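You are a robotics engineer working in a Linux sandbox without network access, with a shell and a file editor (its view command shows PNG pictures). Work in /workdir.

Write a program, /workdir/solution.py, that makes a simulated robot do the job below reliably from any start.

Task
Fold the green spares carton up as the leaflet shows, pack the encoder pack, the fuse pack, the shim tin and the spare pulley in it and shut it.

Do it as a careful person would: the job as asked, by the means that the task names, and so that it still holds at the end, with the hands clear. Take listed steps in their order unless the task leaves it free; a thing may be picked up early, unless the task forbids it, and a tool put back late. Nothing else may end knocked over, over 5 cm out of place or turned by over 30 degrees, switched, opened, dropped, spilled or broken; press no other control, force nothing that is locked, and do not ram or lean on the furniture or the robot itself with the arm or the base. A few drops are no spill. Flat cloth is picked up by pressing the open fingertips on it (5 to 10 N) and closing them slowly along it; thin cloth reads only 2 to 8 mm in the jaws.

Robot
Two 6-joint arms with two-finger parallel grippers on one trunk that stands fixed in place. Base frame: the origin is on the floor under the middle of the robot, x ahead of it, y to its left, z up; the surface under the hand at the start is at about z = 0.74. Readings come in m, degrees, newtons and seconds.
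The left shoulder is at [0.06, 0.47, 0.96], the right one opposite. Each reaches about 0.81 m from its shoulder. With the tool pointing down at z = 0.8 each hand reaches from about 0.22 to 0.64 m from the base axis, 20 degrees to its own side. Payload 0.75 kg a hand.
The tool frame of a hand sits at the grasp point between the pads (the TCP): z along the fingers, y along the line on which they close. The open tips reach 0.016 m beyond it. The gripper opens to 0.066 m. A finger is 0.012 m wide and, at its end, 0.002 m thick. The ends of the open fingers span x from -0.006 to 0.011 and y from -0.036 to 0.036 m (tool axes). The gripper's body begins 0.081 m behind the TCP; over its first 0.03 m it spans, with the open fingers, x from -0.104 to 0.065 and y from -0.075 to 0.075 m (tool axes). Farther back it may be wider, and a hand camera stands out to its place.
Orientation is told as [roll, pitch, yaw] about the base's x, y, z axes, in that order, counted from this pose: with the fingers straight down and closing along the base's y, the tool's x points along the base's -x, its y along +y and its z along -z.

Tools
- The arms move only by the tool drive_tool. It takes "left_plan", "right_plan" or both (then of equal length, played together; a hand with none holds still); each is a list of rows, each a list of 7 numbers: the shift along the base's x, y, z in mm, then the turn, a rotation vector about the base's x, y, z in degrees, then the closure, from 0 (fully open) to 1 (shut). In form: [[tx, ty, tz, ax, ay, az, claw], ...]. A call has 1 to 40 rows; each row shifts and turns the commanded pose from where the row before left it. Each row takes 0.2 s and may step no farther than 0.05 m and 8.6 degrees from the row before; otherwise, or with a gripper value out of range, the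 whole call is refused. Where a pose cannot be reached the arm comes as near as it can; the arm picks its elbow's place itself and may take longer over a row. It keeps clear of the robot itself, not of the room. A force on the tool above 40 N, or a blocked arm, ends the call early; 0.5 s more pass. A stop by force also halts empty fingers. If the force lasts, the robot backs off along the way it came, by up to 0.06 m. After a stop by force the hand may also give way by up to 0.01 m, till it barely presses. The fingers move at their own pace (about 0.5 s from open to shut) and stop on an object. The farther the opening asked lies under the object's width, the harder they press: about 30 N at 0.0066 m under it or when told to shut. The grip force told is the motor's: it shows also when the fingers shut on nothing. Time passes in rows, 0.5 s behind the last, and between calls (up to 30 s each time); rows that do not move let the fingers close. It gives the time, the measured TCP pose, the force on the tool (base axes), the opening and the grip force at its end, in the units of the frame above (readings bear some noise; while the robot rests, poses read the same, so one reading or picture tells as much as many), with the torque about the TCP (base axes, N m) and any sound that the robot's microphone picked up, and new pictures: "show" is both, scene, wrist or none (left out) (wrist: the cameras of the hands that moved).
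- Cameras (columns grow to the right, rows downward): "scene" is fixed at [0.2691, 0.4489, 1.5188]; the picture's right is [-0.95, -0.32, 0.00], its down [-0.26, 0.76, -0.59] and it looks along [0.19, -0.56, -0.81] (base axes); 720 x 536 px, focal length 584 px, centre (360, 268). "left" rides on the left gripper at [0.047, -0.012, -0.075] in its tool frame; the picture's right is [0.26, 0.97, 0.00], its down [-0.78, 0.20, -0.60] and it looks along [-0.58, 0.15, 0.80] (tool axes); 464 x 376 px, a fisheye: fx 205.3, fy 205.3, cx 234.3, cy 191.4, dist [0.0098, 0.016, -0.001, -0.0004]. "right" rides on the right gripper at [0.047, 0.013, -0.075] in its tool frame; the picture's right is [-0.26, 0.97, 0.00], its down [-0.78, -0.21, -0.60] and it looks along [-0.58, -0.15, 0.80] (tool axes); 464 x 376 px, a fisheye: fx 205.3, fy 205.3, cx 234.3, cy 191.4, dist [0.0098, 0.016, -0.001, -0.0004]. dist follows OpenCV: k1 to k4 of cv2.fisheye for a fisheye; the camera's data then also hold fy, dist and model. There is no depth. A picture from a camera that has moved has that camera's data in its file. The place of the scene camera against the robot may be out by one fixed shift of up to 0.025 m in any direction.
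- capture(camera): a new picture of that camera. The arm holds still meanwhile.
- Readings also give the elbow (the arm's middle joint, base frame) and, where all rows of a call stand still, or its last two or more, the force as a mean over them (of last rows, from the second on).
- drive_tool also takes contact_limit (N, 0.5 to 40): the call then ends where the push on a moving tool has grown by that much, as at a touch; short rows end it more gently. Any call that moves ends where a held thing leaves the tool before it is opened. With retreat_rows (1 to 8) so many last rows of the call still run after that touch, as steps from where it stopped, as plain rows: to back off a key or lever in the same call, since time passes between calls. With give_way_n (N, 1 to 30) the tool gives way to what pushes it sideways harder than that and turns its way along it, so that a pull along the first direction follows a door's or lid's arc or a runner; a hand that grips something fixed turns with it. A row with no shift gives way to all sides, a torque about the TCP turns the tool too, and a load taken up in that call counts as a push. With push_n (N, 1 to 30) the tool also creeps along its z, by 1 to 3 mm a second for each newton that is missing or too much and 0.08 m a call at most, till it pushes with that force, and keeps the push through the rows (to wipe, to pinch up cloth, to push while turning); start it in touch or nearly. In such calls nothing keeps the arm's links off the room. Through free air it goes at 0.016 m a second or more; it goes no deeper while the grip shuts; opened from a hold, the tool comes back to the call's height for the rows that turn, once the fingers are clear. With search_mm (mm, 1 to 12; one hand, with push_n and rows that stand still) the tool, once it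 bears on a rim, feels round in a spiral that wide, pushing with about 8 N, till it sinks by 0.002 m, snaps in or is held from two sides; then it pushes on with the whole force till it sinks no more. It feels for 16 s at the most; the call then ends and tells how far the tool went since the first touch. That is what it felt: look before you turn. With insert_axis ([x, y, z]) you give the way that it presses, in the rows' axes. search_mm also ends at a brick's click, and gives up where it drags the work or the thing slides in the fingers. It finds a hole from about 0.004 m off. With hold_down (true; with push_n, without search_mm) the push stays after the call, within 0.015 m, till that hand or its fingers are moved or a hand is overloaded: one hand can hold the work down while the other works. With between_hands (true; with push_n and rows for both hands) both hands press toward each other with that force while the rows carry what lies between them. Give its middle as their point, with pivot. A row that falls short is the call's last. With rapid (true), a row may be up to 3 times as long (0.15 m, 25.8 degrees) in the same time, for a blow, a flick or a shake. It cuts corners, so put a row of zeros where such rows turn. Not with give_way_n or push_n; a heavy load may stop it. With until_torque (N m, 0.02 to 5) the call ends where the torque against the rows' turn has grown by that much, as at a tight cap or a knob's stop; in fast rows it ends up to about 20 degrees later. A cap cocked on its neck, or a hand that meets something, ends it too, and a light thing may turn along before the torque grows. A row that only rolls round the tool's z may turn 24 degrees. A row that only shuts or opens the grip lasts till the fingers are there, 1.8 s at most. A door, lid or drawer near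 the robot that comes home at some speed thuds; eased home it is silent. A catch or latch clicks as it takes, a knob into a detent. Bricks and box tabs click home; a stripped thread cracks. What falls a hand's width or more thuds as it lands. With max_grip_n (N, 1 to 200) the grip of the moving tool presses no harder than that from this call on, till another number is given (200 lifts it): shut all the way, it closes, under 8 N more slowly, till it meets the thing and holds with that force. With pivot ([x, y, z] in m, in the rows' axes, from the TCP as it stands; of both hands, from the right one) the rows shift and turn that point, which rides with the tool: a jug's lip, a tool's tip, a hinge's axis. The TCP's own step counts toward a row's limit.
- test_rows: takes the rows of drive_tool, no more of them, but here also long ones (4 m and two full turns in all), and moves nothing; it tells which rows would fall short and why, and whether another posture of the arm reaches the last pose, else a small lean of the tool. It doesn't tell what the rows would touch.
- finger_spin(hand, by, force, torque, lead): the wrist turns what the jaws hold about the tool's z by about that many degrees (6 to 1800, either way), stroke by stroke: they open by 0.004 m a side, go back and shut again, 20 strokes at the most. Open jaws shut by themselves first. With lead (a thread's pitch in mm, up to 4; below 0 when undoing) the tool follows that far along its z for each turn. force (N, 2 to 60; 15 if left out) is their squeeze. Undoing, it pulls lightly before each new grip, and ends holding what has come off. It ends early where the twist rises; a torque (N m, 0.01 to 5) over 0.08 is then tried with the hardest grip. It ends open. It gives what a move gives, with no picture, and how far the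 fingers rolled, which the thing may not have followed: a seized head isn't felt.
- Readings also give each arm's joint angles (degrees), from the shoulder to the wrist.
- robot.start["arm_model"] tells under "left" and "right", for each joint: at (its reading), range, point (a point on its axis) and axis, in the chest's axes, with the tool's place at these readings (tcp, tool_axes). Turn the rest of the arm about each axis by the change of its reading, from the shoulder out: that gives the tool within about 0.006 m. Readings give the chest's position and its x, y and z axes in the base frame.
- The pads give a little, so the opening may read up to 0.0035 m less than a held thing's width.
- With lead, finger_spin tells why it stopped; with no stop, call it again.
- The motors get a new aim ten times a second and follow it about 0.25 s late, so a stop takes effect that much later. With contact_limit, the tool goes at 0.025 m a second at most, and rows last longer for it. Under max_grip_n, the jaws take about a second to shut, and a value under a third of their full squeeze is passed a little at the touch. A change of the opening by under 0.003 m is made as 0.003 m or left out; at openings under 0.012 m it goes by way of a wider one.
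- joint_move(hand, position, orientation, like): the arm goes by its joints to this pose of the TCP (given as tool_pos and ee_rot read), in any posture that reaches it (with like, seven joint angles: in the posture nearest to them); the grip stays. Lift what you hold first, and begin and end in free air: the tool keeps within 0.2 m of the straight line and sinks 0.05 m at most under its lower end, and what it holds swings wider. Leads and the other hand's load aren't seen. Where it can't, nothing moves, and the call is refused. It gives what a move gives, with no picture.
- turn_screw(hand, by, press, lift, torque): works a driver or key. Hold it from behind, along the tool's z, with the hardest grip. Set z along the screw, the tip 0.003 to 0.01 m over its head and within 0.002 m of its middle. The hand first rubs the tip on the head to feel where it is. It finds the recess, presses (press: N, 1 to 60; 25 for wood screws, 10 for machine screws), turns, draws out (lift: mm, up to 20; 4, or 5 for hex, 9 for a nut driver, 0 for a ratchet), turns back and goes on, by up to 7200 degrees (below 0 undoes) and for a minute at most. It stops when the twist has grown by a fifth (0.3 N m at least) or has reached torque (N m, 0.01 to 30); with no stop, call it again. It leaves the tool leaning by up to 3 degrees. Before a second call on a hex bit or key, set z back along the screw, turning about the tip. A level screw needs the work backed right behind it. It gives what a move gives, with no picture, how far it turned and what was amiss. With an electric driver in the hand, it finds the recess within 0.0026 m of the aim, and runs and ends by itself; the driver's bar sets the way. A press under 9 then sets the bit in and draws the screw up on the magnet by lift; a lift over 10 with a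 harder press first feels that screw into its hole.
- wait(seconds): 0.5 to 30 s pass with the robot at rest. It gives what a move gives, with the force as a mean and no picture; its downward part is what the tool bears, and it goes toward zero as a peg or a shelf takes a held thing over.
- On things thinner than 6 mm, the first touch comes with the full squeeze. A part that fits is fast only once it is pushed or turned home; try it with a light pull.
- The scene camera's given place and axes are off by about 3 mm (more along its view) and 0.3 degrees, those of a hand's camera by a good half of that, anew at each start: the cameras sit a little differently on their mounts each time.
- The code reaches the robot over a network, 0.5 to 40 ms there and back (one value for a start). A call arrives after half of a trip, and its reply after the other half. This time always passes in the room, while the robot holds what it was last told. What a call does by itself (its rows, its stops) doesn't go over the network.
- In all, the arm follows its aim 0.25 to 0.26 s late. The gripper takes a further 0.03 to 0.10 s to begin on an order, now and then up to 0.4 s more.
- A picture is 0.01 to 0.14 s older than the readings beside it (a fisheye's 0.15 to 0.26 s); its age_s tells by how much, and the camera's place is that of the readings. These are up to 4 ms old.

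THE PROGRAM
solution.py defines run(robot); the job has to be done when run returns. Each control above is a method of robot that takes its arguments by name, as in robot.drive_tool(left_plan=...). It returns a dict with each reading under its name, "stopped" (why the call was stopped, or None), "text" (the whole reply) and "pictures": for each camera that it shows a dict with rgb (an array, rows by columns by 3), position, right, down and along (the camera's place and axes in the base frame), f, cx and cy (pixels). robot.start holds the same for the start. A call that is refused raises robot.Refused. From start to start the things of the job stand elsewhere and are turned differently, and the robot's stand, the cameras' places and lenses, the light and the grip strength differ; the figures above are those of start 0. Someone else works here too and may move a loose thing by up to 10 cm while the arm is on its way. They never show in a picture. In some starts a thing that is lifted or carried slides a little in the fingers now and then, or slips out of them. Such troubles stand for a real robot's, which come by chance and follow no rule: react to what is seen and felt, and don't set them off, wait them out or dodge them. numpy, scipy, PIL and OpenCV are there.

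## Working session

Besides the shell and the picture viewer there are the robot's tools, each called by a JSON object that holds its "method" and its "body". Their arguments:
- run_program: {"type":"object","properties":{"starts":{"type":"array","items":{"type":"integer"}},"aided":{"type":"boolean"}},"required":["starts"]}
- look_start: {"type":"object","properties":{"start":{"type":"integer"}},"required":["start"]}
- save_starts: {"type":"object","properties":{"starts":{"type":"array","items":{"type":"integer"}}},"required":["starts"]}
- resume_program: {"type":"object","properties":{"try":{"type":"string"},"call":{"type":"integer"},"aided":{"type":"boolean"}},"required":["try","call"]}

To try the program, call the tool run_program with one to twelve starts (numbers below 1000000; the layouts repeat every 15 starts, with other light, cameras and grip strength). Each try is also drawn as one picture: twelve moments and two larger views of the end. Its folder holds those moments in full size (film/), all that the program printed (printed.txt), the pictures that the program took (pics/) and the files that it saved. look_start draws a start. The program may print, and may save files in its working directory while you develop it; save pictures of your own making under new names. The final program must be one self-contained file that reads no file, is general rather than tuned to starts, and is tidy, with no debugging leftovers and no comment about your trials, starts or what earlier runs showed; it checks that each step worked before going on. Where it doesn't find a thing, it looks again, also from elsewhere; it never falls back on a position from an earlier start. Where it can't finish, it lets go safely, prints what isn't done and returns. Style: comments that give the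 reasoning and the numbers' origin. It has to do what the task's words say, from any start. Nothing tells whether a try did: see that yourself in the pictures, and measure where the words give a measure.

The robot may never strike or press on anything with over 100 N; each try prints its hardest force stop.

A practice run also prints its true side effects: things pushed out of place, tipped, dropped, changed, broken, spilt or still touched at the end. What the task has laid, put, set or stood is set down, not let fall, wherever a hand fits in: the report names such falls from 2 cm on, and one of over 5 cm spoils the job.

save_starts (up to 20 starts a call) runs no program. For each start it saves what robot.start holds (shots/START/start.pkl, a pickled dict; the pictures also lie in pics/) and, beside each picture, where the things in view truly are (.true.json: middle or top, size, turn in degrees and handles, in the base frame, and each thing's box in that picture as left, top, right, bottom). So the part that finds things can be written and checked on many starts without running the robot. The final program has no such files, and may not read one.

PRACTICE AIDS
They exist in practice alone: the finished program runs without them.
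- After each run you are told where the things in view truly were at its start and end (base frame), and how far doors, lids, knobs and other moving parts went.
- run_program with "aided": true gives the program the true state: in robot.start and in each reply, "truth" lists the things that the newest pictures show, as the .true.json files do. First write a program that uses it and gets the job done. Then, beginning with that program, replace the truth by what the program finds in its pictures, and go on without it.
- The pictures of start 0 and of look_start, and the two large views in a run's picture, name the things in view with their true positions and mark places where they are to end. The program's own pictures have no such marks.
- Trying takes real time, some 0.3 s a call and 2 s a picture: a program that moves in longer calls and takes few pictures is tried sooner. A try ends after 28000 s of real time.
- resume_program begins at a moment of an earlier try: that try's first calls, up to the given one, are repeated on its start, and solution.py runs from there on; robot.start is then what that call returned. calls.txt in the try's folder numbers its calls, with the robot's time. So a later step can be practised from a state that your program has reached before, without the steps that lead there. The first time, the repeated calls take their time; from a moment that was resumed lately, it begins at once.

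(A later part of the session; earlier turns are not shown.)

```bash
cd /workdir; cat src/a_model.py src/b_vision.py
```

```text
"""Folds the green spares carton up, packs the four spares in it and shuts it.

Units are mm, degrees and newtons. Work on the carton is planned in its own frame: the
origin is on the table under the middle of the base, u points to the lid, v to the left
and z up. Whatever is done on both sides is written for the left and mirrored.

The arms are soft, their readings are some mm off and their force readings are mostly
friction. So a hand looks at the carton before it touches it, from the attitude it will
work in, and forces are set through the joints' stiffness instead of being read.

Places on the carton follow from the blank's outline (PANELS) and the fingers' shape
(FINGER), with 5 to 10 mm to spare for a hand's error. Forces follow from the creases, which
yield at some 0.2 N m: 5 N at a flap's edge, and twice that or more to hold the carton.
"""
from collections import namedtuple
from contextlib import suppress
from functools import partial
from itertools import product, takewhile

import cv2
import numpy as np
from scipy.spatial.transform import Rotation

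TABLE = 740.  # height of the table top, from the task
CARD = 3.     # thickness of the card


class Trouble(Exception):
    """A step has not worked; the text says what was seen or felt."""


# ---------------------------------------------------------------- geometry

def V(*a):
    return np.array(a, float)


def sind(a):
    return np.sin(np.radians(a))


def cosd(a):
    return np.cos(np.radians(a))


def norm(a):
    return np.linalg.norm(a, axis=-1)


def turn(vector):
    """Rotation matrix of a rotation vector."""
    v = np.radians(np.array(vector, float))
    a = np.sqrt(v @ v)
    if a < 1e-12:
        return np.eye(3)
    x, y, z = v / a
    K = np.array([[0, -z, y], [z, 0, -x], [-y, x, 0]])
    return np.eye(3) + np.sin(a) * K + (1 - np.cos(a)) * K @ K


def rotvec(R):
    return np.degrees(Rotation.from_matrix(R).as_rotvec())


def rx(a):
    return turn((a, 0, 0))


def ry(a):
    return turn((0, a, 0))


def rz(a):
    return turn((0, 0, a))


def lean_and_yaw(R):
    """A rotation as a turn about z followed by a lean; the four numbers blend without wrapping."""
    yaw = np.degrees(np.arctan2(R[1, 0] - R[0, 1], R[0, 0] + R[1, 1]))
    return np.r_[rotvec(R @ rz(-yaw)), yaw]


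def wrap(a, period=360):
    return (a + period / 2) % period - period / 2


UP = V(0, 0, 1)


# ---------------------------------------------------------------- the carton

def mirrored(outline):
    return [(u, -v) for u, v in outline][::-1]


def symmetric(half):
    return half + mirrored(half)


# The blank's outline and creases, measured in wrist pictures of it lying flat.
SIDE = [(-58.2, 91.5), (58.2, 91.5), (58.2, 135.3), (-58.2, 135.3)]
FRONT_EAR = [(-58.2, 94.6), (-58.2, 133.3), (-95, 133.3), (-114.2, 124.3), (-114.2, 94.6)]
BACK_EAR = [(58.2, 94.6), (108.2, 94.6), (108.2, 124.3), (90, 133.3), (58.2, 133.3)]
WING = [(110.5, 87.3), (210.9, 87.3), (197.3, 123.5), (149.5, 123.5), (135, 116.2),
        (122, 107.3), (114, 98.3)]
INNER = [(-152.8, 32), (-156.1, 34), (-156.1, 68), (-152.8, 70), (-152.8, 87.7), (-111.4, 89.3)]

# Every crease is at 0 degrees in the flat blank and at 90 in the shut carton.
Panel = namedtuple('Panel', 'parent hinge axis outline')
PANELS = {
    'base': Panel(None, None, None, symmetric([(-61.5, 91.5), (61.5, 91.5)])),
    'left side': Panel('base', (0, 91.5), (1, 0), SIDE),
    'right side': Panel('base', (0, -91.5), (-1, 0), mirrored(SIDE)),
    'left front ear': Panel('left side', (-58.2, 0), (0, 1), FRONT_EAR),
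    'right front ear': Panel('right side', (-58.2, 0), (0, 1), mirrored(FRONT_EAR)),
    'left back ear': Panel('left side', (58.2, 0), (0, -1), BACK_EAR),
    'right back ear': Panel('right side', (58.2, 0), (0, -1), mirrored(BACK_EAR)),
    'front wall': Panel('base', (-61.5, 0), (0, 1), symmetric([(-104.5, 93), (-61.5, 93)])),
    'wall top': Panel('front wall', (-104.5, 0), (0, 1),
                      symmetric([(-111.4, 89.3), (-104.5, 89.3)])),
    'inner wall': Panel('wall top', (-111.4, 0), (0, 1), symmetric(INNER)),
    'back wall': Panel('base', (61.5, 0), (0, -1), symmetric([(61.5, 91.8), (104.8, 91.8)])),
    'lid': Panel('back wall', (104.8, 0), (0, -1), symmetric([(104.8, 88.7), (218, 88.7)])),
    'left wing': Panel('lid', (0, 87.3), (1, 0), WING),
    'right wing': Panel('lid', (0, -87.3), (-1, 0), mirrored(WING)),
    'tuck': Panel('lid', (218, 0), (0, -1), symmetric([(218, 83.2), (252.8, 72)])),
}
NAMES = list(PANELS)
CREASES = NAMES[1:]


def placed(angles):
    """Rotation and shift that take each panel from the flat blank to its folded place."""
    out = {'base': (np.eye(3), np.zeros(3))}
    for name in CREASES:
        panel = PANELS[name]
        R, t = out[panel.parent]
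        hinge = V(*panel.hinge, CARD / 2)
        Q = turn(V(*panel.axis, 0) * angles.get(name, 0))
        out[name] = R @ Q, t + R @ (hinge - Q @ hinge)
    return out


def family(name):
    """Indices of a panel and of all that hang on it."""
    return [NAMES.index(name)] + [i for n in CREASES if PANELS[n].parent == name
                                  for i in family(n)]


def draw_blank():
    """Map of the flat blank in half millimetres, holding each panel's index."""
    labels = np.full((600, 900), -1, 'i2')
    for i in reversed(range(len(NAMES))):
        mask = np.zeros(labels.shape, 'u1')
        corners = (np.array(PANELS[NAMES[i]].outline) + [180, 150]) * 32
        cv2.fillPoly(mask, [np.round(corners).astype('i4')], 1, shift=4)
        labels[mask > 0] = i
    return labels


LABELS = draw_blank()


def panel_at(uv):
    k = np.round((uv + [180, 150]) * 2).clip(0, [899, 599]).astype(int)
    return LABELS[k[..., 1], k[..., 0]]


def panel_edges():
    """Points every 3 mm round each panel: their places, their outward normals, their panels
    and the crease they lie on (0 for a cut edge)."""
    found = []
    for i, name in enumerate(NAMES):
        a = np.array(PANELS[name].outline, float)
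        b = np.roll(a, -1, 0)
        sense = np.sign(np.sum(a[:, 0] * b[:, 1] - a[:, 1] * b[:, 0]))
        for A, B in zip(a, b):
            along = (B - A) / norm(B - A)
            out = V(along[1], -along[0]) * sense
            for s in np.arange(2.5, norm(B - A) - 2, 3):
                beyond = panel_at(A + along * s + 0.9 * out)
                found.append((*(A + along * s), *out, 0, i, 0 if beyond < 0 else max(i, beyond)))
    for v in np.r_[35:68:3, -35:-68:-3]:  # the two slots in the base
        found += [(-57.7, v, 1, 0, 0, 0, 0), (-53, v, -1, 0, 0, 0, 0)]
    found = np.array(found)
    return found[:, :2], found[:, 2:5], *found[:, 5:].T.astype(int)


def dense(outline):
    """An outline in short pieces, for a fisheye bends long ones."""
    corners = np.c_[outline, np.zeros(len(outline))]
    return np.vstack([np.linspace(a, b, int(norm(b - a) / 8) + 1, endpoint=False)
                      for a, b in zip(corners, np.roll(corners, -1, 0))])


EDGE_AT, EDGE_OUT, EDGE_PANEL, EDGE_CREASE = panel_edges()
OUTLINES = [dense(panel.outline) for panel in PANELS.values()]


class Carton:
    """Where the carton stands (x, y, yaw) and how far each crease is folded."""

    def __init__(self, pose, angles=None):
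        self.pose = np.array(pose, float)
        self.angles = dict(angles or dict.fromkeys(CREASES, 0.))

    def copy(self):
        return Carton(self.pose, self.angles)

    def panels(self):
        """All panels' rotations and shifts in the base frame."""
        R, t = (np.array(a) for a in zip(*placed(self.angles).values()))
        Q = rz(self.pose[2])
        return Q @ R, t @ Q.T + V(*self.pose[:2], TABLE)


# ---------------------------------------------------------------- seeing the carton

def project(cam, points):
    """Pixels of base-frame points in a wrist camera (OpenCV's fisheye model)."""
    x, y, z = np.moveaxis((points - cam['at']) @ cam['axes'], -1, 0)
    r = np.hypot(x, y) + 1e-9
    t = np.arctan2(r, z)
    t2, k = np.minimum(t * t, 3), cam['dist']
    s = t * (1 + t2 * (k[0] + t2 * (k[1] + t2 * (k[2] + t2 * k[3])))) / r
    return np.stack([x * s * cam['f'] + cam['cx'], y * s * cam['fy'] + cam['cy']], -1)


def sample(image, pixels):
    """An image's values at any array of pixels; 0 outside it."""
    flat = pixels.reshape(-1, 2).astype('f4')
    grid = np.resize(flat, (len(flat) // 1000 + 1, 1000, 2))
    out = cv2.remap(image, grid, None, cv2.INTER_LINEAR)
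    return out.reshape(-1, *image.shape[2:])[:len(flat)].reshape(*pixels.shape[:-1], *image.shape[2:])


def square(size):
    return np.ones((size, size), 'u1')


class View:
    """A wrist picture. `fix` is the shift and turn (about the TCP) from where the hand is
    read to where it truly is; `trust` is how far off that may be."""

    def __init__(self, picture, tcp, mount=0, fix=(0,) * 6, trust=(5, 5, 5, 3, 3, 3)):
        self.picture, self.tcp, self.mount = picture, tcp, mount
        self.guess, self.fix, self.trust = V(*fix), V(*fix), V(*trust)
        self.rgb = cv2.GaussianBlur(picture['rgb'].astype('f4'), (0, 0), 0.8)
        r, g, b = cv2.split(self.rgb)
        self.bright = r + g + b
        # The table has more red than green and the card more green than red, in any light.
        self.contrast = g - r
        green = self.contrast / (self.bright + 30)
        level = np.median(green[green > 0.06]) if (green > 0.06).sum() > 200 else 0.15
        self.green = green / np.float32(level)
        # The arms are dark and colourless; what they cover tells nothing.
        self.warm = (r - b) / (self.bright + 30)
        shade = self.bright / np.percentile(self.bright, 80)
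        self.dark = ((self.green < 0.35) & (shade < np.where(self.warm < 0.13, 0.55, 0.3))).astype('u1')
        covered = cv2.dilate(cv2.morphologyEx(self.dark, cv2.MORPH_OPEN, square(5)), square(7))
        self.free = np.pad(1 - covered[3:-3, 3:-3], 3).astype('f4')

    def hide(self, corners):
        """Leaves out what lies behind a convex thing."""
        cv2.fillConvexPoly(self.free, cv2.convexHull(project(self.camera(), corners).astype('i4')), 0)

    def camera(self):
        p, R = self.picture, turn(self.fix[3:])
        at = self.tcp + self.fix[:3] + R @ (p['position'] * 1000 + self.mount - self.tcp)
        return dict(p, at=at, axes=R @ np.c_[p['right'], p['down'], p['along']])


def cast(R, t, eye, points):
    """How far along each ray from the eye to a point (1 = at it) the first panel lies."""
    nearest = np.full(len(points), np.inf)
    for i in range(len(NAMES)):
        e, d = R[i].T @ (eye - t[i]), (points - eye) @ R[i]
        for face in (0, CARD):
            s = (face - e[2]) / (d[:, 2] + 1e-9)
            hit = (s > 0) & (s < nearest) & (panel_at(e[:2] + s[:, None] * d[:, :2]) == i)
            nearest[hit] = s[hit]
    return nearest


Edges = namedtuple('Edges', 'flat panel pixel normal weight')


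def visible_edges(carton, view, panels=range(len(NAMES))):
    """The edge points that should show in a view as green against something else."""
    (R, t), cam = carton.panels(), view.camera()
    folded = [i for i in panels if carton.angles.get(NAMES[i], 90) > 30]  # with 0, for cut edges
    eye, k = cam['at'], np.isin(EDGE_PANEL, panels) & np.isin(EDGE_CREASE, folded)
    if carton.angles['inner wall'] > 30:  # the slots are filled
        k &= (EDGE_PANEL > 0) | (EDGE_CREASE > 0) | (abs(EDGE_AT[:, 1]) > 80) | (EDGE_AT[:, 0] > 0)
    i = EDGE_PANEL[k]
    upper = (np.sum(R[:, :, 2] * (eye - t), 1) > CARD / 2)[i]  # the face turned to the eye
    flat = np.c_[EDGE_AT[k], CARD * upper]
    P = np.einsum('nij,nj->ni', R[i], flat) + t[i]
    out = np.einsum('nij,nj->ni', R[i], EDGE_OUT[k])
    face = R[i][:, :, 2] * np.where(upper, 1, -1)[:, None]
    along, pixel = np.cross(out, face), project(cam, P)
    tangent = project(cam, P + along) - pixel
    length = norm(tangent) + 1e-9
    normal = tangent[:, ::-1] * [1, -1] / length[:, None]
    breadth = np.sum((pixel - project(cam, P - out)) * normal, 1)
    normal *= np.sign(breadth)[:, None]
    cut_shows = np.sum((project(cam, P - CARD * face) - pixel) * normal, 1) > 1  # it is brown
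    cut_shows &= EDGE_CREASE[k] == 0
    distance = norm(P - eye)
    scale = distance / cam['f']
    past = np.cross(along, P - eye)
    past *= (np.sign(np.sum(past * out, 1)) / norm(past) * (1.5 * scale + 0.5))[:, None]
    ok = (((1 - cast(R, t, eye, P - 1.2 * out)) * distance < 2) & (abs(breadth) * scale > 0.12)
          & (np.isinf(cast(R, t, eye, P + past)) | cut_shows) & (sample(view.free, pixel) > 0.99))
    return Edges(flat[ok], i[ok], pixel[ok], normal[ok], np.minimum(1.5 * length[ok], 1))


def profile(view, edges, reach):
    """Across each edge point, every half pixel: how surely (0 to 1) and how sharply the
    green ends there, and the offsets."""
    offsets = np.arange(-reach - 2, reach + 2.01, 0.5)
    line = edges.pixel[:, None] + edges.normal[:, None] * offsets[:, None]
    green, contrast = sample(view.green, line), sample(view.contrast, line)
    drop = green[:, :-8] - green[:, 8:]
    ok = (green[:, :-8] > 0.5) & (sample(view.free, line)[:, 4:-4] > 0.99)
    sharp = (contrast[:, 2:-6] - contrast[:, 6:-2]) * ok * (drop > 0.3)
    return np.clip(1.5 * drop, 0, 1) * ok, sharp, offsets[4:-4]


def support(carton, view):
    """Weight of the edge points that should show, and of those that do."""
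    edges = visible_edges(carton, view)
    return edges.weight.sum(), edges.weight @ profile(view, edges, 2)[0].max(1)


def peaks(values, offsets):
    """Place of each row's highest value, between the samples, and that value."""
    k = values.argmax(1).clip(1, len(offsets) - 2)
    a, b, c = (values[np.arange(len(k)), k + j] for j in (-1, 0, 1))
    inside = values.argmax(1) == k
    step = np.clip(0.5 * (a - c) / np.minimum(a - 2 * b + c, -1e-3), -0.5, 0.5)
    return offsets[k] + step * (offsets[1] - offsets[0]), b * inside


def solve(misses, x, guess, trust, weight, reach):
    """Robust least squares on misses(x), in pixels, with a prior on x."""
    r = misses(x)
    J = np.stack([(r - misses(x + 0.01 * d)) / 0.01 for d in np.eye(len(x))], 1)
    for power in (1, 1, 2, 2):
        w = weight / (1 + (r / (0.3 * reach)) ** 2) ** power / (2 * max(1, reach / 4) ** 2)
        H = J.T @ (J * w[:, None]) + np.diag(trust ** -2.)
        x = x + np.linalg.solve(H, J.T @ (w * r) - (x - guess) / trust ** 2)
        r = misses(x)
    return x


def fit(carton, view, guess, pose_trust, angle_trust, reaches, leave_out=()):
    """Moves the carton's pose, the given creases and the view's fix till the edges match."""
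    names = list(angle_trust)
    panels = [i for i in range(len(NAMES)) if i not in leave_out]
    x = np.r_[carton.pose, view.fix, [carton.angles[n] for n in names]]
    x0 = np.r_[guess.pose, view.guess, [guess.angles[n] for n in names]]
    trust = np.r_[pose_trust, view.trust, list(angle_trust.values())]
    for reach in reaches:
        edges = visible_edges(carton, view, panels)
        _, sharp, offsets = profile(view, edges, reach)
        shift, height = peaks(sharp * np.exp(-0.5 * (offsets / (reach + 1)) ** 2 * (reach > 4)), offsets)
        found = edges.pixel + edges.normal * shift[:, None]

        def misses(x):
            carton.pose, view.fix = x[:3], x[3:9]
            carton.angles.update(zip(names, x[9:]))
            R, t = carton.panels()
            P = np.einsum('nij,nj->ni', R[edges.panel], edges.flat) + t[edges.panel]
            return np.sum((found - project(view.camera(), P)) * edges.normal, 1)

        x = solve(misses, x, x0, trust, edges.weight * (height > 4), reach)


def draw(carton, view):
    """Where the model has green in a view: on the panels, but not on their brown cut edges."""
    (R, t), cam = carton.panels(), view.camera()
    image = np.zeros(view.green.shape, 'u1')

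    def pixels(points):
        return np.round(project(cam, points) * 8).astype('i4')

    for i, outline in enumerate(OUTLINES):
        for face in (0, CARD):
            cv2.fillPoly(image, [pixels((outline + face * UP) @ R[i].T + t[i])], 1, shift=3)
    middle = np.einsum('nij,nj->ni', R[EDGE_PANEL], np.c_[EDGE_AT, 0 * EDGE_PANEL + CARD / 2]) + t[EDGE_PANEL]
    out, face = np.einsum('nij,nj->ni', R[EDGE_PANEL], EDGE_OUT), R[EDGE_PANEL, :, 2]
    shows = ((np.sum(out * (cam['at'] - middle), 1) > 0.3 * norm(cam['at'] - middle))
             & (cast(R, t, cam['at'], middle + out) > 1) & (EDGE_CREASE == 0))
    corners = [middle + 1.5 * a * np.cross(out, face) + 1.2 * b * face for a, b in ((1, 1), (1, -1), (-1, -1), (-1, 1))]
    for patch in pixels(np.stack(corners, 1)[shows]):
        cv2.fillConvexPoly(image, patch, 0, shift=3)
    return image


def scan(carton, view, name, low, high):
    """Sets a crease to the angle between low and high that the picture bears out best. It
    leaves the expected angle only for more than a pixel of evidence to the degree."""
    trial, seen = carton.copy(), (2 * view.green.clip(0, 1) - 1) * view.free

    def score(angle):
        trial.angles[name] = angle
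        return np.sum(draw(trial, view) * seen) - abs(angle - carton.angles[name])

    rough = max(np.arange(low, high + 0.1, 2.5), key=score)
    carton.angles[name] = max(rough + V(-1, 0, 1), key=score)


def search(carton, views, spans):
    """Coarse search for the carton within spans (x, y, yaw) of its pose: seen from where
    the cameras are, its panels have to be green and a band of table round it must not be."""
    folded = placed(carton.angles)
    grid = np.mgrid[-176:260:14, -147:148:14].reshape(2, -1).T.astype(float)
    on = np.array([folded[NAMES[i]][0] @ V(*p, CARD) + folded[NAMES[i]][1]
                   for p, i in zip(grid, panel_at(grid)) if i >= 0])
    gap = norm(grid[:, None] - on[:, :2]).min(1)
    off = np.c_[grid, 0 * gap][(gap > 12) & (gap < 32)]
    points, sign = np.r_[on, off], np.r_[np.ones(len(on)), -np.ones(len(off))]
    images = [(cv2.GaussianBlur((2 * v.green.clip(0, 1) - 1) * v.free, (0, 0), 2), v.camera())
              for v in views]
    for steps in ((12, 12, 6), (3, 3, 2)):
        xs, ys, yaws = (c + np.arange(-s, s + 1, d) for c, s, d in zip(carton.pose, spans, steps))
        places = np.stack(np.meshgrid(xs, ys, [TABLE]), -1).reshape(-1, 1, 3)
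        scores = np.array([sum(sample(image, project(cam, places + points @ rz(yaw).T)) @ sign
                               for image, cam in images) for yaw in yaws])
        i, j = np.unravel_index(scores.argmax(), scores.shape)
        carton.pose, spans = V(*places[j, 0, :2], yaws[i]), steps


def match(carton, view, pose_trust, unsure, reaches):
    """One fit, with edges sought so many pixels off. Returns the share of the expected edges
    that then show, the carton and the view's fix."""
    found, guess = carton.copy(), carton.copy()
    view.fix = view.guess.copy()
    skipped = [i for name in unsure for i in family(name)]
    bent = {n: 2.5 for n in CREASES if abs(found.angles[n]) > 1 and NAMES.index(n) not in skipped}
    fit(found, view, guess, pose_trust, bent, reaches, skipped)
    if unsure:
        for name in unsure:
            scan(found, view, name, *unsure[name])
            guess.angles[name] = found.angles[name]
        bent = {n: 2.5 for n in CREASES if abs(found.angles[n]) > 1}
        fit(found, view, guess, pose_trust, bent, (5, 3, 2))
    expected, seen = support(found, view)
    return seen / (expected + 15), found, view.fix


def locate(carton, view, pose_trust, unsure=()):
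    """The carton as a view shows it, starting from what is known, or None if the picture does
    not bear it out. `unsure` gives the range of each crease that may have changed."""
    near = 20, 14, 9, 6, 4, 3, 2
    fits = [match(carton, view, pose_trust, unsure, near)]
    if fits[0][0] < 0.7:  # from close by, 10 mm of error are 40 pixels
        fits.append(match(carton, view, pose_trust, unsure, (45, 45, 30, 30) + near))
    share, found, view.fix = max(fits, key=lambda result: result[0])
    return found if share > 0.5 else None


# The fingers' outline near the tips, measured in wrist pictures: for each straight edge its
# start (y from the jaw), its direction, a way out of the finger and the stretch used.
FINGER_LINES = [
    ((-1.44, 0, 16), (-0.305, 0.07, -1), (-1, 0, 0), range(3, 36, 2)),
    ((8.21, 2, 16), (0.206, 0.412, -1), (1, 1, 0), range(3, 36, 2)),
    ((0, 0, 15.35), (1, 0, 0), (0, 0, 1), range(7)),
]


def finger_edges(width):
    rows = [np.array([V(*start) + V(0, width / 2, 0) + s * V(*along), along, out]) * [1, side, 1]
            for side in (1, -1) for start, along, out, stretch in FINGER_LINES for s in stretch]
    return np.moveaxis(rows, 1, 0)


def mount_error(view, R, width):
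    """How far (tool axes) a wrist camera sits from its given place, by its own fingertips."""
    cam = view.camera()
    at, along, out = (a @ R.T for a in finger_edges(width))
    at, x = at + view.tcp, np.zeros(3)
    for reach in (10, 6, 3, 2):
        pixel = project(cam, at - R @ x)
        normal = (project(cam, at - R @ x + along) - pixel)[:, ::-1] * [1, -1]
        normal *= (np.sign(np.sum((project(cam, at - R @ x + out) - pixel) * normal, 1)) / norm(normal))[:, None]
        offsets = np.arange(-reach - 1, reach + 1.01, 0.5)
        bright = sample(view.bright, pixel[:, None] + normal[:, None] * offsets[:, None])
        shift, height = peaks(bright[:, 4:] - bright[:, :-4], offsets[2:-2])
        found = pixel + normal * shift[:, None]
        x = solve(lambda x: np.sum((found - project(cam, at - R @ x)) * normal, 1),
                  x, np.zeros(3), np.full(3, 2.), height > 25, reach)
    return x
```

```bash
cd /workdir; cat src/c_items.py src/d_arm.py
```

```text
# ---------------------------------------------------------------- seeing the spares

# Length, width and height, measured in the pictures; what is as long as wide is round.
ITEMS = {'encoder pack': (54, 38, 18), 'fuse pack': (50, 34, 18),
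         'shim tin': (40, 40, 18), 'spare pulley': (39, 39, 17)}

# The part of the table that the arms work on, as a map with a cell every CELL mm.
CELL = 1.5
MAP = np.moveaxis(np.mgrid[200:710:CELL, -460:460:CELL], 0, -1)


def cell(xy):
    k = np.round((np.asarray(xy)[..., :2] - MAP[0, 0]) / CELL).astype(int).clip(0, np.array(MAP.shape[:2]) - 1)
    return k[..., 0], k[..., 1]


def disc(diameter):
    return cv2.getStructuringElement(cv2.MORPH_ELLIPSE, (int(diameter / CELL) | 1,) * 2)


def colours(view):
    """Masks of each item's colour, of what is 'flat' (table or card) and of what is 'seen' (not
    behind an arm). Colours are taken against the table's, which takes out the camera's cast."""
    r, g, b = cv2.split(view.rgb)
    red, yellow = (r - g) / (view.bright + 15), (g - b) / (view.bright + 15)
    wood = (red > 0.02) & (red < 0.13) & (yellow > 0.04) & (yellow < 0.18)
    wood &= view.bright > 0.5 * np.percentile(view.bright, 80)
    if wood.sum() < 500:
        raise Trouble('the table is not in view')
    red, yellow = red - np.median(red[wood]), yellow - np.median(yellow[wood])
    light = view.bright / np.median(view.bright[wood])
    card = (red < -0.12) & (yellow > -0.11) & (view.green > 0.5)
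    dark = (light < 0.5) & (abs(red + 0.04) < 0.06) & (yellow > -0.16) & (yellow < -0.02) | (light < 0.15)
    dark &= view.green < 0.5  # not the shade in the carton
    solid = cv2.morphologyEx(dark.astype('u1'), cv2.MORPH_OPEN, square(3))
    _, parts, sizes, _ = cv2.connectedComponentsWithStats(solid)
    arms = (parts > 0) & (sizes[parts, cv2.CC_STAT_AREA] > 12000)  # they join the dark rim
    seen = cv2.dilate(arms.astype('u1'), square(5)) == 0
    return {'encoder pack': (yellow < -0.16) & (red < -0.08),
            'fuse pack': (yellow > 0.09) & (abs(red) < 0.07),
            'shim tin': seen & (light > 0.45) & (yellow < -0.04) & (yellow > -0.15) & (red < -0.02) & ~card,
            'spare pulley': seen & dark & (view.green < 0.25),
            'tray': (yellow > 0.09) | (red > 0.1),
            'flat': card | (abs(red) < 0.04) & (abs(yellow) < 0.05) & ~dark,
            'seen': seen}


def from_above(view, mask, z):
    """A mask laid on the map, as if all that it shows lay at height z over the table."""
    pixels = project(view.camera(), np.dstack([MAP, np.full(MAP.shape[:2], TABLE + z)]))
    return (sample(mask.astype('f4'), pixels) > 0.5).astype('u1')


def match_outline(outline, size, eye, top):
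    """Place and yaw of the block or drum whose outline, thrown from the eye on the plane of its
    top, is most like a convex outline; and how far they still differ (mm)."""
    length, width, height = size
    angles = np.arange(0, 360, 10)
    ways = np.c_[cosd(angles), sind(angles)]
    reach = (outline @ ways.T).max(0)
    shrink = (eye[2] - top) / (eye[2] - top + height)  # the foot is farther from the eye
    A, fits = np.c_[ways, np.ones(len(ways))], []
    for yaw in np.arange(0, 180, 2) if length > width else [0]:
        half = ((length * abs(cosd(angles - yaw)) + width * abs(sind(angles - yaw))) / 2
                if length > width else width / 2)
        x = np.r_[outline.mean(0), 0]
        for _ in range(3):
            rim = ways @ x[:2] + half
            miss = reach - x[2] - np.maximum(rim, shrink * rim + (1 - shrink) * ways @ eye[:2])
            x = x + np.linalg.lstsq(A, miss, rcond=None)[0]
        fits.append((np.hypot(miss.std(), x[2] / 2), x[0], x[1], yaw))
    misfit, *pose = min(fits)
    return V(*pose), misfit


def find_item(view, masks, name, near=None, within=np.inf, floor=0):
    """x, y and yaw of an item, or None. Of the patches of its colour the best shaped counts."""
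    size = ITEMS[name]
    patch = from_above(view, masks[name], floor + size[2])
    patch = cv2.morphologyEx(patch, cv2.MORPH_OPEN, square(2))
    patch = cv2.morphologyEx(patch, cv2.MORPH_CLOSE, disc(16 if name == 'shim tin' else 7))  # over the print
    best = (5. if floor else 3., None)  # in the carton, shade and fingers cut into the outline
    for contour in cv2.findContours(patch, cv2.RETR_EXTERNAL, cv2.CHAIN_APPROX_SIMPLE)[0]:
        hull = cv2.convexHull(contour)
        area = cv2.contourArea(hull)
        if 0.5 < area * CELL ** 2 / (size[0] * size[1]) < 2.2 and cv2.contourArea(contour) > 0.75 * area:
            pose, misfit = match_outline(MAP[hull[:, 0, 1], hull[:, 0, 0]], size, view.camera()['at'],
                                         TABLE + floor + size[2])
            if misfit < best[0] and (near is None or norm(pose[:2] - near[:2]) < within):
                best = misfit, pose
    return best[1]


def footprint(pose, size, grow=0):
    """Points round an item's foot."""
    length, width, _ = size
    a = np.arange(0, 360, 30)
    rim = np.c_[cosd(a), sind(a)]
    rim = (np.sign(rim) if length > width else rim) * (V(length, width) / 2 + grow)
    return pose[:2] + rim @ rz(pose[2])[:2, :2].T


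def paint(image, outline):
    rows, columns = cell(outline)
    cv2.fillPoly(image, [np.c_[columns, rows].astype('i4')], 1)


def room_round(taken):
    """Each cell's distance from the nearest one that is taken."""
    return cv2.distanceTransform((taken == 0).astype('u1'), cv2.DIST_L2, 5).clip(0, 999) * CELL


class Table:
    """Where the items lie and what else stands on the table."""

    def __init__(self):
        self.items, self.packed = {}, {}
        self.seen, self.flat, self.trays, self.tall = np.zeros((4, *MAP.shape[:2]), 'u1')

    def take_in(self, view, side):
        """Adds a view from above by the hand on that side. Returns the items it shows."""
        masks, shown = colours(view), []
        flat = masks['flat'].astype('u1')
        for name, size in ITEMS.items():
            pose = None if name in self.packed else find_item(view, masks, name)
            if pose is None:
                continue
            corners = [(*p, TABLE + z) for p in footprint(pose, size, 5) for z in (0, size[2])]
            cv2.fillConvexPoly(flat, cv2.convexHull(project(view.camera(), np.array(corners)).astype('i4')), 1)
            moved = name not in self.items or norm(pose[:2] - self.items[name][:2]) > 30
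            if moved or side * pose[1] > 0:  # a hand judges best what it will pick up
                self.items[name] = pose
            shown.append(name)
        self.seen |= from_above(view, masks['seen'], 0)
        self.flat |= from_above(view, flat & masks['seen'], 0)  # parallax hides a different strip each time
        self.trays |= from_above(view, masks['tray'] & masks['seen'], 15)
        return shown

    def standing(self):
        """What stands about, without the thin rim of the card."""
        return cv2.morphologyEx(self.seen & (1 - self.flat), cv2.MORPH_OPEN, disc(9))

    def note_tall(self):
        """Marks whatever stands within reach and is not one of the low yellow and red trays. The
        marks stay, for from another side its colours may pass for a tray's or the card's."""
        trays = cv2.morphologyEx(cv2.morphologyEx(self.trays, cv2.MORPH_OPEN, disc(5)), cv2.MORPH_CLOSE, disc(60))
        within = (MAP[..., 0] > self.edge() + 40) & (MAP[..., 0] < 610)
        self.tall |= cv2.morphologyEx(self.standing() & (room_round(trays) > 20) & within, cv2.MORPH_OPEN, disc(20))

    def taken(self, but):
        taken = self.standing()
        for name, pose in self.items.items():
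            if name != but:
                paint(taken, footprint(pose, ITEMS[name]))
        return taken

    def edge(self):
        """x of the table's near edge."""
        middle = abs(MAP[0, :, 1]) < 330
        floor = self.standing()[:80, middle].sum(1) > 0.5 * self.seen[:80, middle].sum(1)
        return MAP[np.flatnonzero(np.r_[True, floor])[-1], 0, 0]

    def station(self, pose, near, far, right, left):
        """The pose nearest to the given one that has so much free table on each side."""
        x, xs, ys = max(pose[0], self.edge() + near), MAP[:, 0, 0], MAP[0, :, 1]
        lane = self.standing()[(xs > x - near + 20) & (xs < x + far)].sum(0)
        y = min(pose[1] + np.arange(-60, 61, 5),
                key=lambda y: lane[(ys > y - right) & (ys < y + left)].sum() + 2 * abs(y - pose[1]))
        return V(x, y, pose[2])


# ---------------------------------------------------------------- the arms

DOWN = np.diag([-1., 1, -1])  # the tool's axes with the fingers down, closing along y
OPEN = 66.
BETWEEN, LOWER = V(3, 0, 16), V(3, OPEN / 2, 16)  # between the fingertips; the near one, open
HELD = V(*product((-30, 34), (-22, 22), (0, 24)))  # a box round the largest item in the fingers
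# Links and ranges as in robot.start['arm_model'], whose third joint never moves.
UPPER_ARM, FOREARM, HAND = V(60, 0, 300), 300., 200.
LOWEST, HIGHEST = V(-172, -101, 16, -172, -102, -172), V(172, 68, 175, 172, 123, 172)
# Measured by pressing on the table (N m/rad) and by reversing each joint (degrees).
STIFFNESS = V(67, 270, 210, 40, 110, 10)
SLACK = V(0.12, 0.68, 0.44, 0.11, 0.19, 0.12)


def forward(shoulder, q):
    upper = rz(q[0]) @ ry(q[1])
    lower = upper @ ry(q[2])
    R = lower @ rz(q[3]) @ ry(q[4]) @ rz(q[5])
    return shoulder + upper @ UPPER_ARM + FOREARM * lower[:, 2] + HAND * R[:, 2], R


def inverse(shoulder, p, R, near):
    """Joint angles for a pose, the nearest to `near`. Out of reach, the elbow is straight."""
    wrist = p - HAND * R[:, 2] - shoulder
    upper, kink = norm(UPPER_ARM), np.arctan2(UPPER_ARM[0], UPPER_ARM[2])
    bend = np.arccos(np.clip((wrist @ wrist - upper ** 2 - FOREARM ** 2) / (2 * upper * FOREARM), -1, 1))
    pitch = (np.arctan2(norm(wrist[:2]), wrist[2]) - kink
             - np.arctan2(FOREARM * np.sin(bend), upper + FOREARM * np.cos(bend)))
    arm = np.degrees([np.arctan2(wrist[1], wrist[0]), pitch, bend + kink])
    M = (rz(arm[0]) @ ry(arm[1] + arm[2])).T @ R
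    q = np.r_[arm, np.degrees([np.arctan2(M[1, 2], M[0, 2]), np.arccos(np.clip(M[2, 2], -1, 1)),
                               np.arctan2(M[2, 1], -M[2, 0])])]
    flipped = q * [1, 1, 1, 1, -1, 1] + [0, 0, 0, 180, 0, 180]
    return near + min((wrap(q - near), wrap(flipped - near)), key=lambda d: abs(d).sum())


def in_range(q):
    return bool(np.all((q > LOWEST) & (q < HIGHEST)))


class To:
    """A point on a hand's way: where its tip is, how it is turned from fingers-down, how wide
    it is open (None: as before) and the force it exerts there."""

    def __init__(self, at=None, R=None, width=None, force=(0, 0, 0)):
        self.at, self.R, self.width, self.force = at, R, width, V(*force)


class Frame:
    """Upright axes on the table, mirrored left to right if side is -1."""

    def __init__(self, pose=(0, 0, 0), side=1):
        self.origin, self.mirror = V(*pose[:2], TABLE), np.diag([1., side, 1])
        self.axes = rz(pose[2]) @ self.mirror


def jacobian(shoulder, q, tip):
    """What a degree of each joint does to a point of the tool (mm, base axes) and to the
    tool's attitude (degrees, its own axes)."""
    p, R = forward(shoulder, q)
    moved = [forward(shoulder, q + d) for d in np.eye(6) * 0.01]
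    return np.stack([np.r_[P - p + (Q - R) @ tip, np.degrees((R.T @ Q)[[2, 0, 1], [1, 2, 0]])]
                     for P, Q in moved], 1) / 0.01


class Lag:
    """How far an arm stops short of its aim, learnt by a Kalman filter as it moves. Each joint
    lags by its slack (friction) in the sense it last moved in, by its sag under gravity and by
    some 0.2 degrees that hold only near a posture. The last six figures are the shift and turn
    from the aim as counted here to the robot's own, which is never told."""

    def __init__(self):
        self.sense = np.zeros(6)
        self.x = np.r_[SLACK, 0, -1.4, np.zeros(16)]
        self.P = np.diag(np.r_[0.2 * SLACK, 0.1, 0.7, 0.5, 0.1, 0.3, 0.1, [0.2] * 6, np.zeros(6)] ** 2)

    def lose_aim(self, shoulder, q):
        """At the start and after a stop, the robot's aim is what keeps the arm where it is."""
        self.sense[:], self.x[18:] = 0, 0
        self.x[18:21] = self.aim(shoulder, q, 0)[0] - forward(shoulder, q)[0]
        self.P[18:], self.P[:, 18:] = 0, 0
        self.P[18:, 18:] = np.diag([4, 4, 6, 1, 1, 0.5]) ** 2

    def follow(self, change):
        self.sense = np.clip(self.sense + change / 0.1, -1, 1)
        keep = np.ones(24)
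        keep[12:18] = np.exp(-norm(change) / 30)
        self.x *= keep
        self.P = self.P * np.outer(keep, keep) + np.diag(1 - keep ** 2) * 0.2 ** 2

    def terms(self, q):
        forearm = sind(q[1] + q[2])
        levers = 1, (sind(q[1] + 11) + forearm) / 1.4, forearm, 1, 1, 1
        return np.c_[np.diag(self.sense), np.diag(levers), np.eye(6)]

    def aim(self, shoulder, q, load):
        p, R = forward(shoulder, q + self.terms(q) @ self.x[:18] + load)
        return p - self.x[18:21], R @ turn(-self.x[21:])

    def learn(self, shoulder, q, aim):
        aimed = inverse(shoulder, aim[0] + self.x[18:21], aim[1] @ turn(self.x[21:]), q)
        k = abs(self.sense) == 1
        miss = (aimed - q - self.terms(q) @ self.x[:18])[k].clip(-3, 3)
        H = np.c_[self.terms(q), -np.linalg.inv(jacobian(shoulder, q, np.zeros(3)))][k]
        noise = V(0.1, 0.15, 0.15, 0.3, 0.15, 0.3)[k]
        gain = self.P @ H.T @ np.linalg.inv(H @ self.P @ H.T + np.diag(noise ** 2))
        self.x += gain @ miss
        self.P -= gain @ H @ self.P


class Arm:
    """Turns a way for the fingertip into rows that allow for friction, load and sag."""

    def __init__(self, name, side, reading):
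        self.name, self.side, self.shoulder = name, side, V(60, 470 * side, 960)
        self.frame, self.tip, self.lag, self.load = Frame(), BETWEEN, Lag(), None
        self.mount, self.fixes, self.fix, self.hold_fix = np.zeros(3), [], np.zeros(6), None
        self.q = V(-55 * side, 20, 75, 0, 85, -55 * side)
        self.read(reading)
        self.width = self.opening
        self.restart()

    def read(self, reading):
        angles = reading[self.name + '_ee_rot']
        self.pose = (np.array(reading[self.name + '_tool_pos']) * 1000,
                     Rotation.from_euler('xyz', angles, degrees=True).as_matrix() @ DOWN)
        self.opening = reading[self.name + '_width'] * 1000

    def restart(self):
        self.aim = self.goal = self.pose
        self.q, self.force = self.joints(self.pose), np.zeros(3)
        self.lag.lose_aim(self.shoulder, self.q)

    def settle(self):
        """Makes where the hand is its goal. No joint has to move then, so none lags."""
        self.goal, self.q, self.lag.sense[:] = self.pose, self.joints(self.pose), 0

    def set_out(self, push=(0, 0, 0)):
        """Friction will act against the way still to go from here, and against a push (mm)."""
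        self.q = self.joints((self.pose[0] - self.frame.axes @ push, self.pose[1]))

    def joints(self, pose):
        return inverse(self.shoulder, *pose, self.q)

    def as_read(self, at, R):
        """The reading at which the tip truly is at `at` and the tool truly turned by R."""
        f = self.frame
        R = f.axes @ R @ f.mirror @ DOWN
        return f.origin + f.axes @ at - R @ f.mirror @ self.tip - self.fix[:3], turn(-self.fix[3:]) @ R

    def as_true(self, p, R):
        f, R = self.frame, turn(self.fix[3:]) @ R
        return f.axes.T @ (p + self.fix[:3] + R @ f.mirror @ self.tip - f.origin), f.axes.T @ R @ DOWN @ f.mirror

    @property
    def at(self):
        return self.as_true(*self.pose)[0]

    def levers(self):
        """Metres that the tip moves, in the frame's axes, for a radian of each joint."""
        J = jacobian(self.shoulder, self.q, self.frame.mirror @ self.tip)
        return self.frame.axes.T @ np.degrees(J[:3]) / 1000

    def spring(self):
        """The tip's stiffness in N/mm."""
        J = self.levers()
        return np.linalg.inv(J / STIFFNESS @ J.T) / 1000

    def make_up(self, force, at, axes=(1, 1, 1)):
        """`force`, grown by most of what the tip still lacks to get to `at` along the given axes."""
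        return np.clip(force + 0.6 * self.spring() @ ((at - self.at) * axes) * axes, -9, 9)

    def sway(self, at):
        """The same for the waist alone, which is soft and has next to no friction."""
        lever = self.levers()[:, 0]
        return 0.8 * STIFFNESS[0] * lever * (lever @ (at - self.at) / 1000) / (lever @ lever) ** 2

    def path(self, way, step, swing):
        (p, R), width, force = self.as_true(*self.goal), self.width, self.force
        path, Q = [], self.frame.mirror @ self.frame.axes  # the wrist's roll counts from straight ahead
        for to in way:
            P = p if to.at is None else V(*to.at)
            a = lean_and_yaw(Q @ R)
            by = 0 * a if to.R is None else lean_and_yaw(Q @ to.R) - a
            width = width if to.width is None else to.width
            n = int(max(norm(P - p) / step, norm(by) / swing, norm(to.force - force) / 5) + 0.999) or 1
            path += [(p + (P - p) * s, Q.T @ turn((a + by * s)[:3]) @ rz((a + by * s)[3]), width,
                      force + (to.force - force) * s) for s in np.arange(1, n + 1) / n]
            p, R, _, force = path[-1]
        return path

    def check(self, path):
        q = self.q
        for at, R, _, _ in path:
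            before, q = q, inverse(self.shoulder, *self.as_read(at, R), q)
            if np.any((q < np.minimum(LOWEST, before - 0.5)) | (q > np.maximum(HIGHEST, before + 0.5))):
                raise Trouble(f'the {self.name} arm cannot reach')

    def row(self, at, R, width, force):
        """The row that takes the hand on to one point of a path."""
        self.goal, self.width, self.force = self.as_read(at, R), width, force
        q = self.joints(self.goal)
        self.lag.follow(q - self.q)
        self.q = q
        p, R = self.lag.aim(self.shoulder, q, np.degrees(force @ self.levers() / STIFFNESS))
        shift, by = p - self.aim[0], rotvec(R @ self.aim[1].T)
        share = 1 / max(1, norm(shift) / 49, norm(by) / 8.5)  # the limits of a row
        self.aim = self.aim[0] + share * shift, turn(share * by) @ self.aim[1]
        return [float(x) for x in (*(share * shift), *(share * by), np.clip(1 - width / OPEN, 0, 1))]

    def learn(self):
        """To be called at rest in free air."""
        self.q = self.joints(self.pose)
        self.lag.learn(self.shoulder, self.q, self.aim)


class Stopped(Trouble):
    """The robot has ended a move early."""


class Bot:
    """The robot and what is known of the table. `near` is the arm on the side that the frame
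    calls left and does the work; `far` mostly holds the carton."""

    def __init__(self, robot):
        self.robot = robot
        self.arms = Arm('left', 1, robot.start), Arm('right', -1, robot.start)
        self.table, self.carton, self.holder, self.place = Table(), None, None, None
        self.clicked = False
        self.use(1)

    def use(self, side, on_carton=False):
        self.side, self.on_carton = side, on_carton
        self.near, self.far = self.arms[::side]
        for arm in self.arms:
            arm.frame = Frame(self.carton.pose if on_carton else (0, 0, 0), side)

    def mine(self, name):
        """The full name of the near arm's 'side', 'wing', ..."""
        return f'{self.near.name} {name}'

    def note(self, reading):
        for arm in self.arms:
            arm.read(reading)
        self.clicked |= 'click' in reading['text']
        if reading['stopped']:
            for arm in self.arms:
                arm.restart()
            raise Stopped(reading['stopped'])
        for arm in self.arms:
            if f'{arm.name} hand out of reach' in reading['text']:
                arm.restart()
                raise Trouble(f'the {arm.name} hand has not got where it was sent')

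    def pinch(self, arm, way, what):
        """Shuts a hand on the double front wall. The jaws may be late, or a fingertip stuck on the base."""
        self.move(**self.way(arm, way), step=12, rest=4, max_grip_n=200)
        if arm.opening > 11:
            self.move(**self.way(arm, [To(arm.at + 2 * UP, force=3 * UP)]), rest=6)
        if not 4 < arm.opening < 14:
            raise Trouble(f'the {what} is not in the fingers')

    def wait(self, seconds):
        self.note(self.robot.wait(seconds=seconds))

    def move(self, near=(), far=(), step=25, swing=6, rest=0, **options):
        """Plays ways for one or both hands, then `rest` rows of standing still."""
        paths = {arm: arm.path(way, step, swing) for arm, way in ((self.near, near), (self.far, far)) if way}
        rows = max(map(len, paths.values())) + rest
        for arm, path in paths.items():
            arm.check(path)
            path += [path[-1]] * (rows - len(path))
        for i in range(0, rows, 40):
            plans = {arm.name + '_plan': [arm.row(*point) for point in path[i:i + 40]]
                     for arm, path in paths.items()}
            try:
                reading = self.robot.drive_tool(**plans, **options)
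            except self.robot.Refused as refusal:
                reading = dict(self.robot.wait(seconds=0.5), stopped=str(refusal))
            self.note(reading)

    def glide(self, near=(), far=(), within=None, step=40):
        """A move through free air, corrected till the tips are `within` mm of their goals."""
        for _ in range(3):
            self.move(near, far, step=step, swing=7.5, rest=2)
            for arm, way in ((self.near, near), (self.far, far)):
                if way:
                    arm.learn()
            near, far = ([To()] if way and within and norm(arm.at - arm.as_true(*arm.goal)[0]) > within else ()
                         for arm, way in ((self.near, near), (self.far, far)))
            if not near and not far:
                return

    def way(self, arm, way):
        """`way` as the argument that move and glide take for that arm."""
        return {'near' if arm is self.near else 'far': way}

    def view(self, arm):
        """A picture from a hand at rest. Its fix is expected near the mean of the last ones:
        it changes by some 3 mm and a degree with the posture."""
        picture = self.robot.capture(camera=arm.name)['pictures'][arm.name]
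        tcp, R = arm.pose
        if arm.fixes:
            fix = np.mean(arm.fixes[-6:], 0) * [0.8, 0.8, 1, 1, 1, 0.9]  # or it drifts with the carton's pose
            return View(picture, tcp, R @ arm.mount, fix, (4, 4, 3, 2, 2, 1.5))
        return View(picture, tcp, R @ arm.mount, arm.fix, (7, 7, 5, 3, 3, 3))

    def look(self, arm, moved=True, unsure=()):
        """Finds the carton from where a hand is, and with it that hand's fix. `moved` tells that
        it may have been touched since it was last seen. Returns the view."""
        view = self.view(arm)
        if arm.load:
            view.hide(arm.pose[0] + view.fix[:3] + HELD @ arm.pose[1].T)
        found = locate(self.carton, view, (6, 6, 3) if moved else (1, 1, 0.5), unsure)
        if found is None:
            shifted = self.carton.copy()
            search(shifted, [view], (108, 108, 30))
            found = locate(shifted, view, (20, 20, 6), unsure)
        if found is None:
            raise Trouble('the carton does not look as expected')
        self.carton, arm.fix = found, view.fix
        arm.fixes.append(view.fix)
        if self.holder:
            self.holder.anchor = self.holder.arm.pose[0]
        self.use(self.side, self.on_carton)
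        return view

    def approach(self, arm, way, moved=True, unsure=()):
        """Goes along a way that ends near the carton and looks; again if that was not there."""
        for _ in range(3):
            self.glide(**self.way(arm, way))
            goal, R = arm.as_true(*arm.goal)
            try:
                self.look(arm, moved, unsure)
            except Trouble:  # more of it shows from farther back
                self.glide(**self.way(arm, [To(goal + 45 * R[:, 2])]))
                self.look(arm, True, unsure)
                self.glide(**self.way(arm, [To(goal, R)]))
                return
            here = arm.as_true(*arm.goal)[0]
            arm.goal = arm.as_read(here, R)  # the next move puts the attitude right, too
            if norm(here - goal) < 20:
                return
            way, moved = way[-1:], True
        raise Trouble('the carton is not where it was seen')

    def servo(self, way, extra=(0, 0, 0), axes=(1, 1, 1), again=0, **options):
        """Takes the near hand through points in touch with the card. After each, `extra` force
        is added for what it still falls short along the given axes (the waist yields 5 mm to a
        newton), and the holder is braced against the push. Returns that force."""
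        extra = V(*extra) * axes
        for to in way + way[-1:] * again:
            force, at, far = to.force + extra, to.at, ()
            if self.holder:
                at, far = at + self.holder.drift(), [To(force=self.holder.force(force))]
            for last in (False, False, True):
                self.near.set_out()
                try:
                    self.move([To(at, to.R, to.width, force)], far, **options)
                    break
                except Stopped as stop:  # card that slides between the fingers counts as lost
                    if last or 'left the tool' not in str(stop):
                        raise
            extra = self.near.make_up(extra, at, axes)
            if self.holder:
                self.holder.brace()
        return extra


class Holder:
    """A hand that holds the carton where it has got hold of it."""

    def __init__(self, arm, press, grip):
        """It presses down with one force and can bear the other sideways."""
        self.arm, self.press, self.grip = arm, -press * UP, grip
        self.anchor, self.extra = arm.pose[0], np.zeros(3)

    def force(self, push):
        """The table's friction takes about half of a push on the carton."""
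        along = self.extra - 0.5 * push * [1, 1, 0]
        return self.press + along / max(1, norm(along) / self.grip)

    def drift(self):
        """How far the carton has been pushed along with the hand."""
        return self.arm.frame.axes.T @ (self.arm.pose[0] - self.anchor) * [1, 1, 0]

    def brace(self):
        self.extra[:2] = np.clip(self.extra - 0.5 * self.arm.spring() @ self.drift(), -8, 8)[:2]
```

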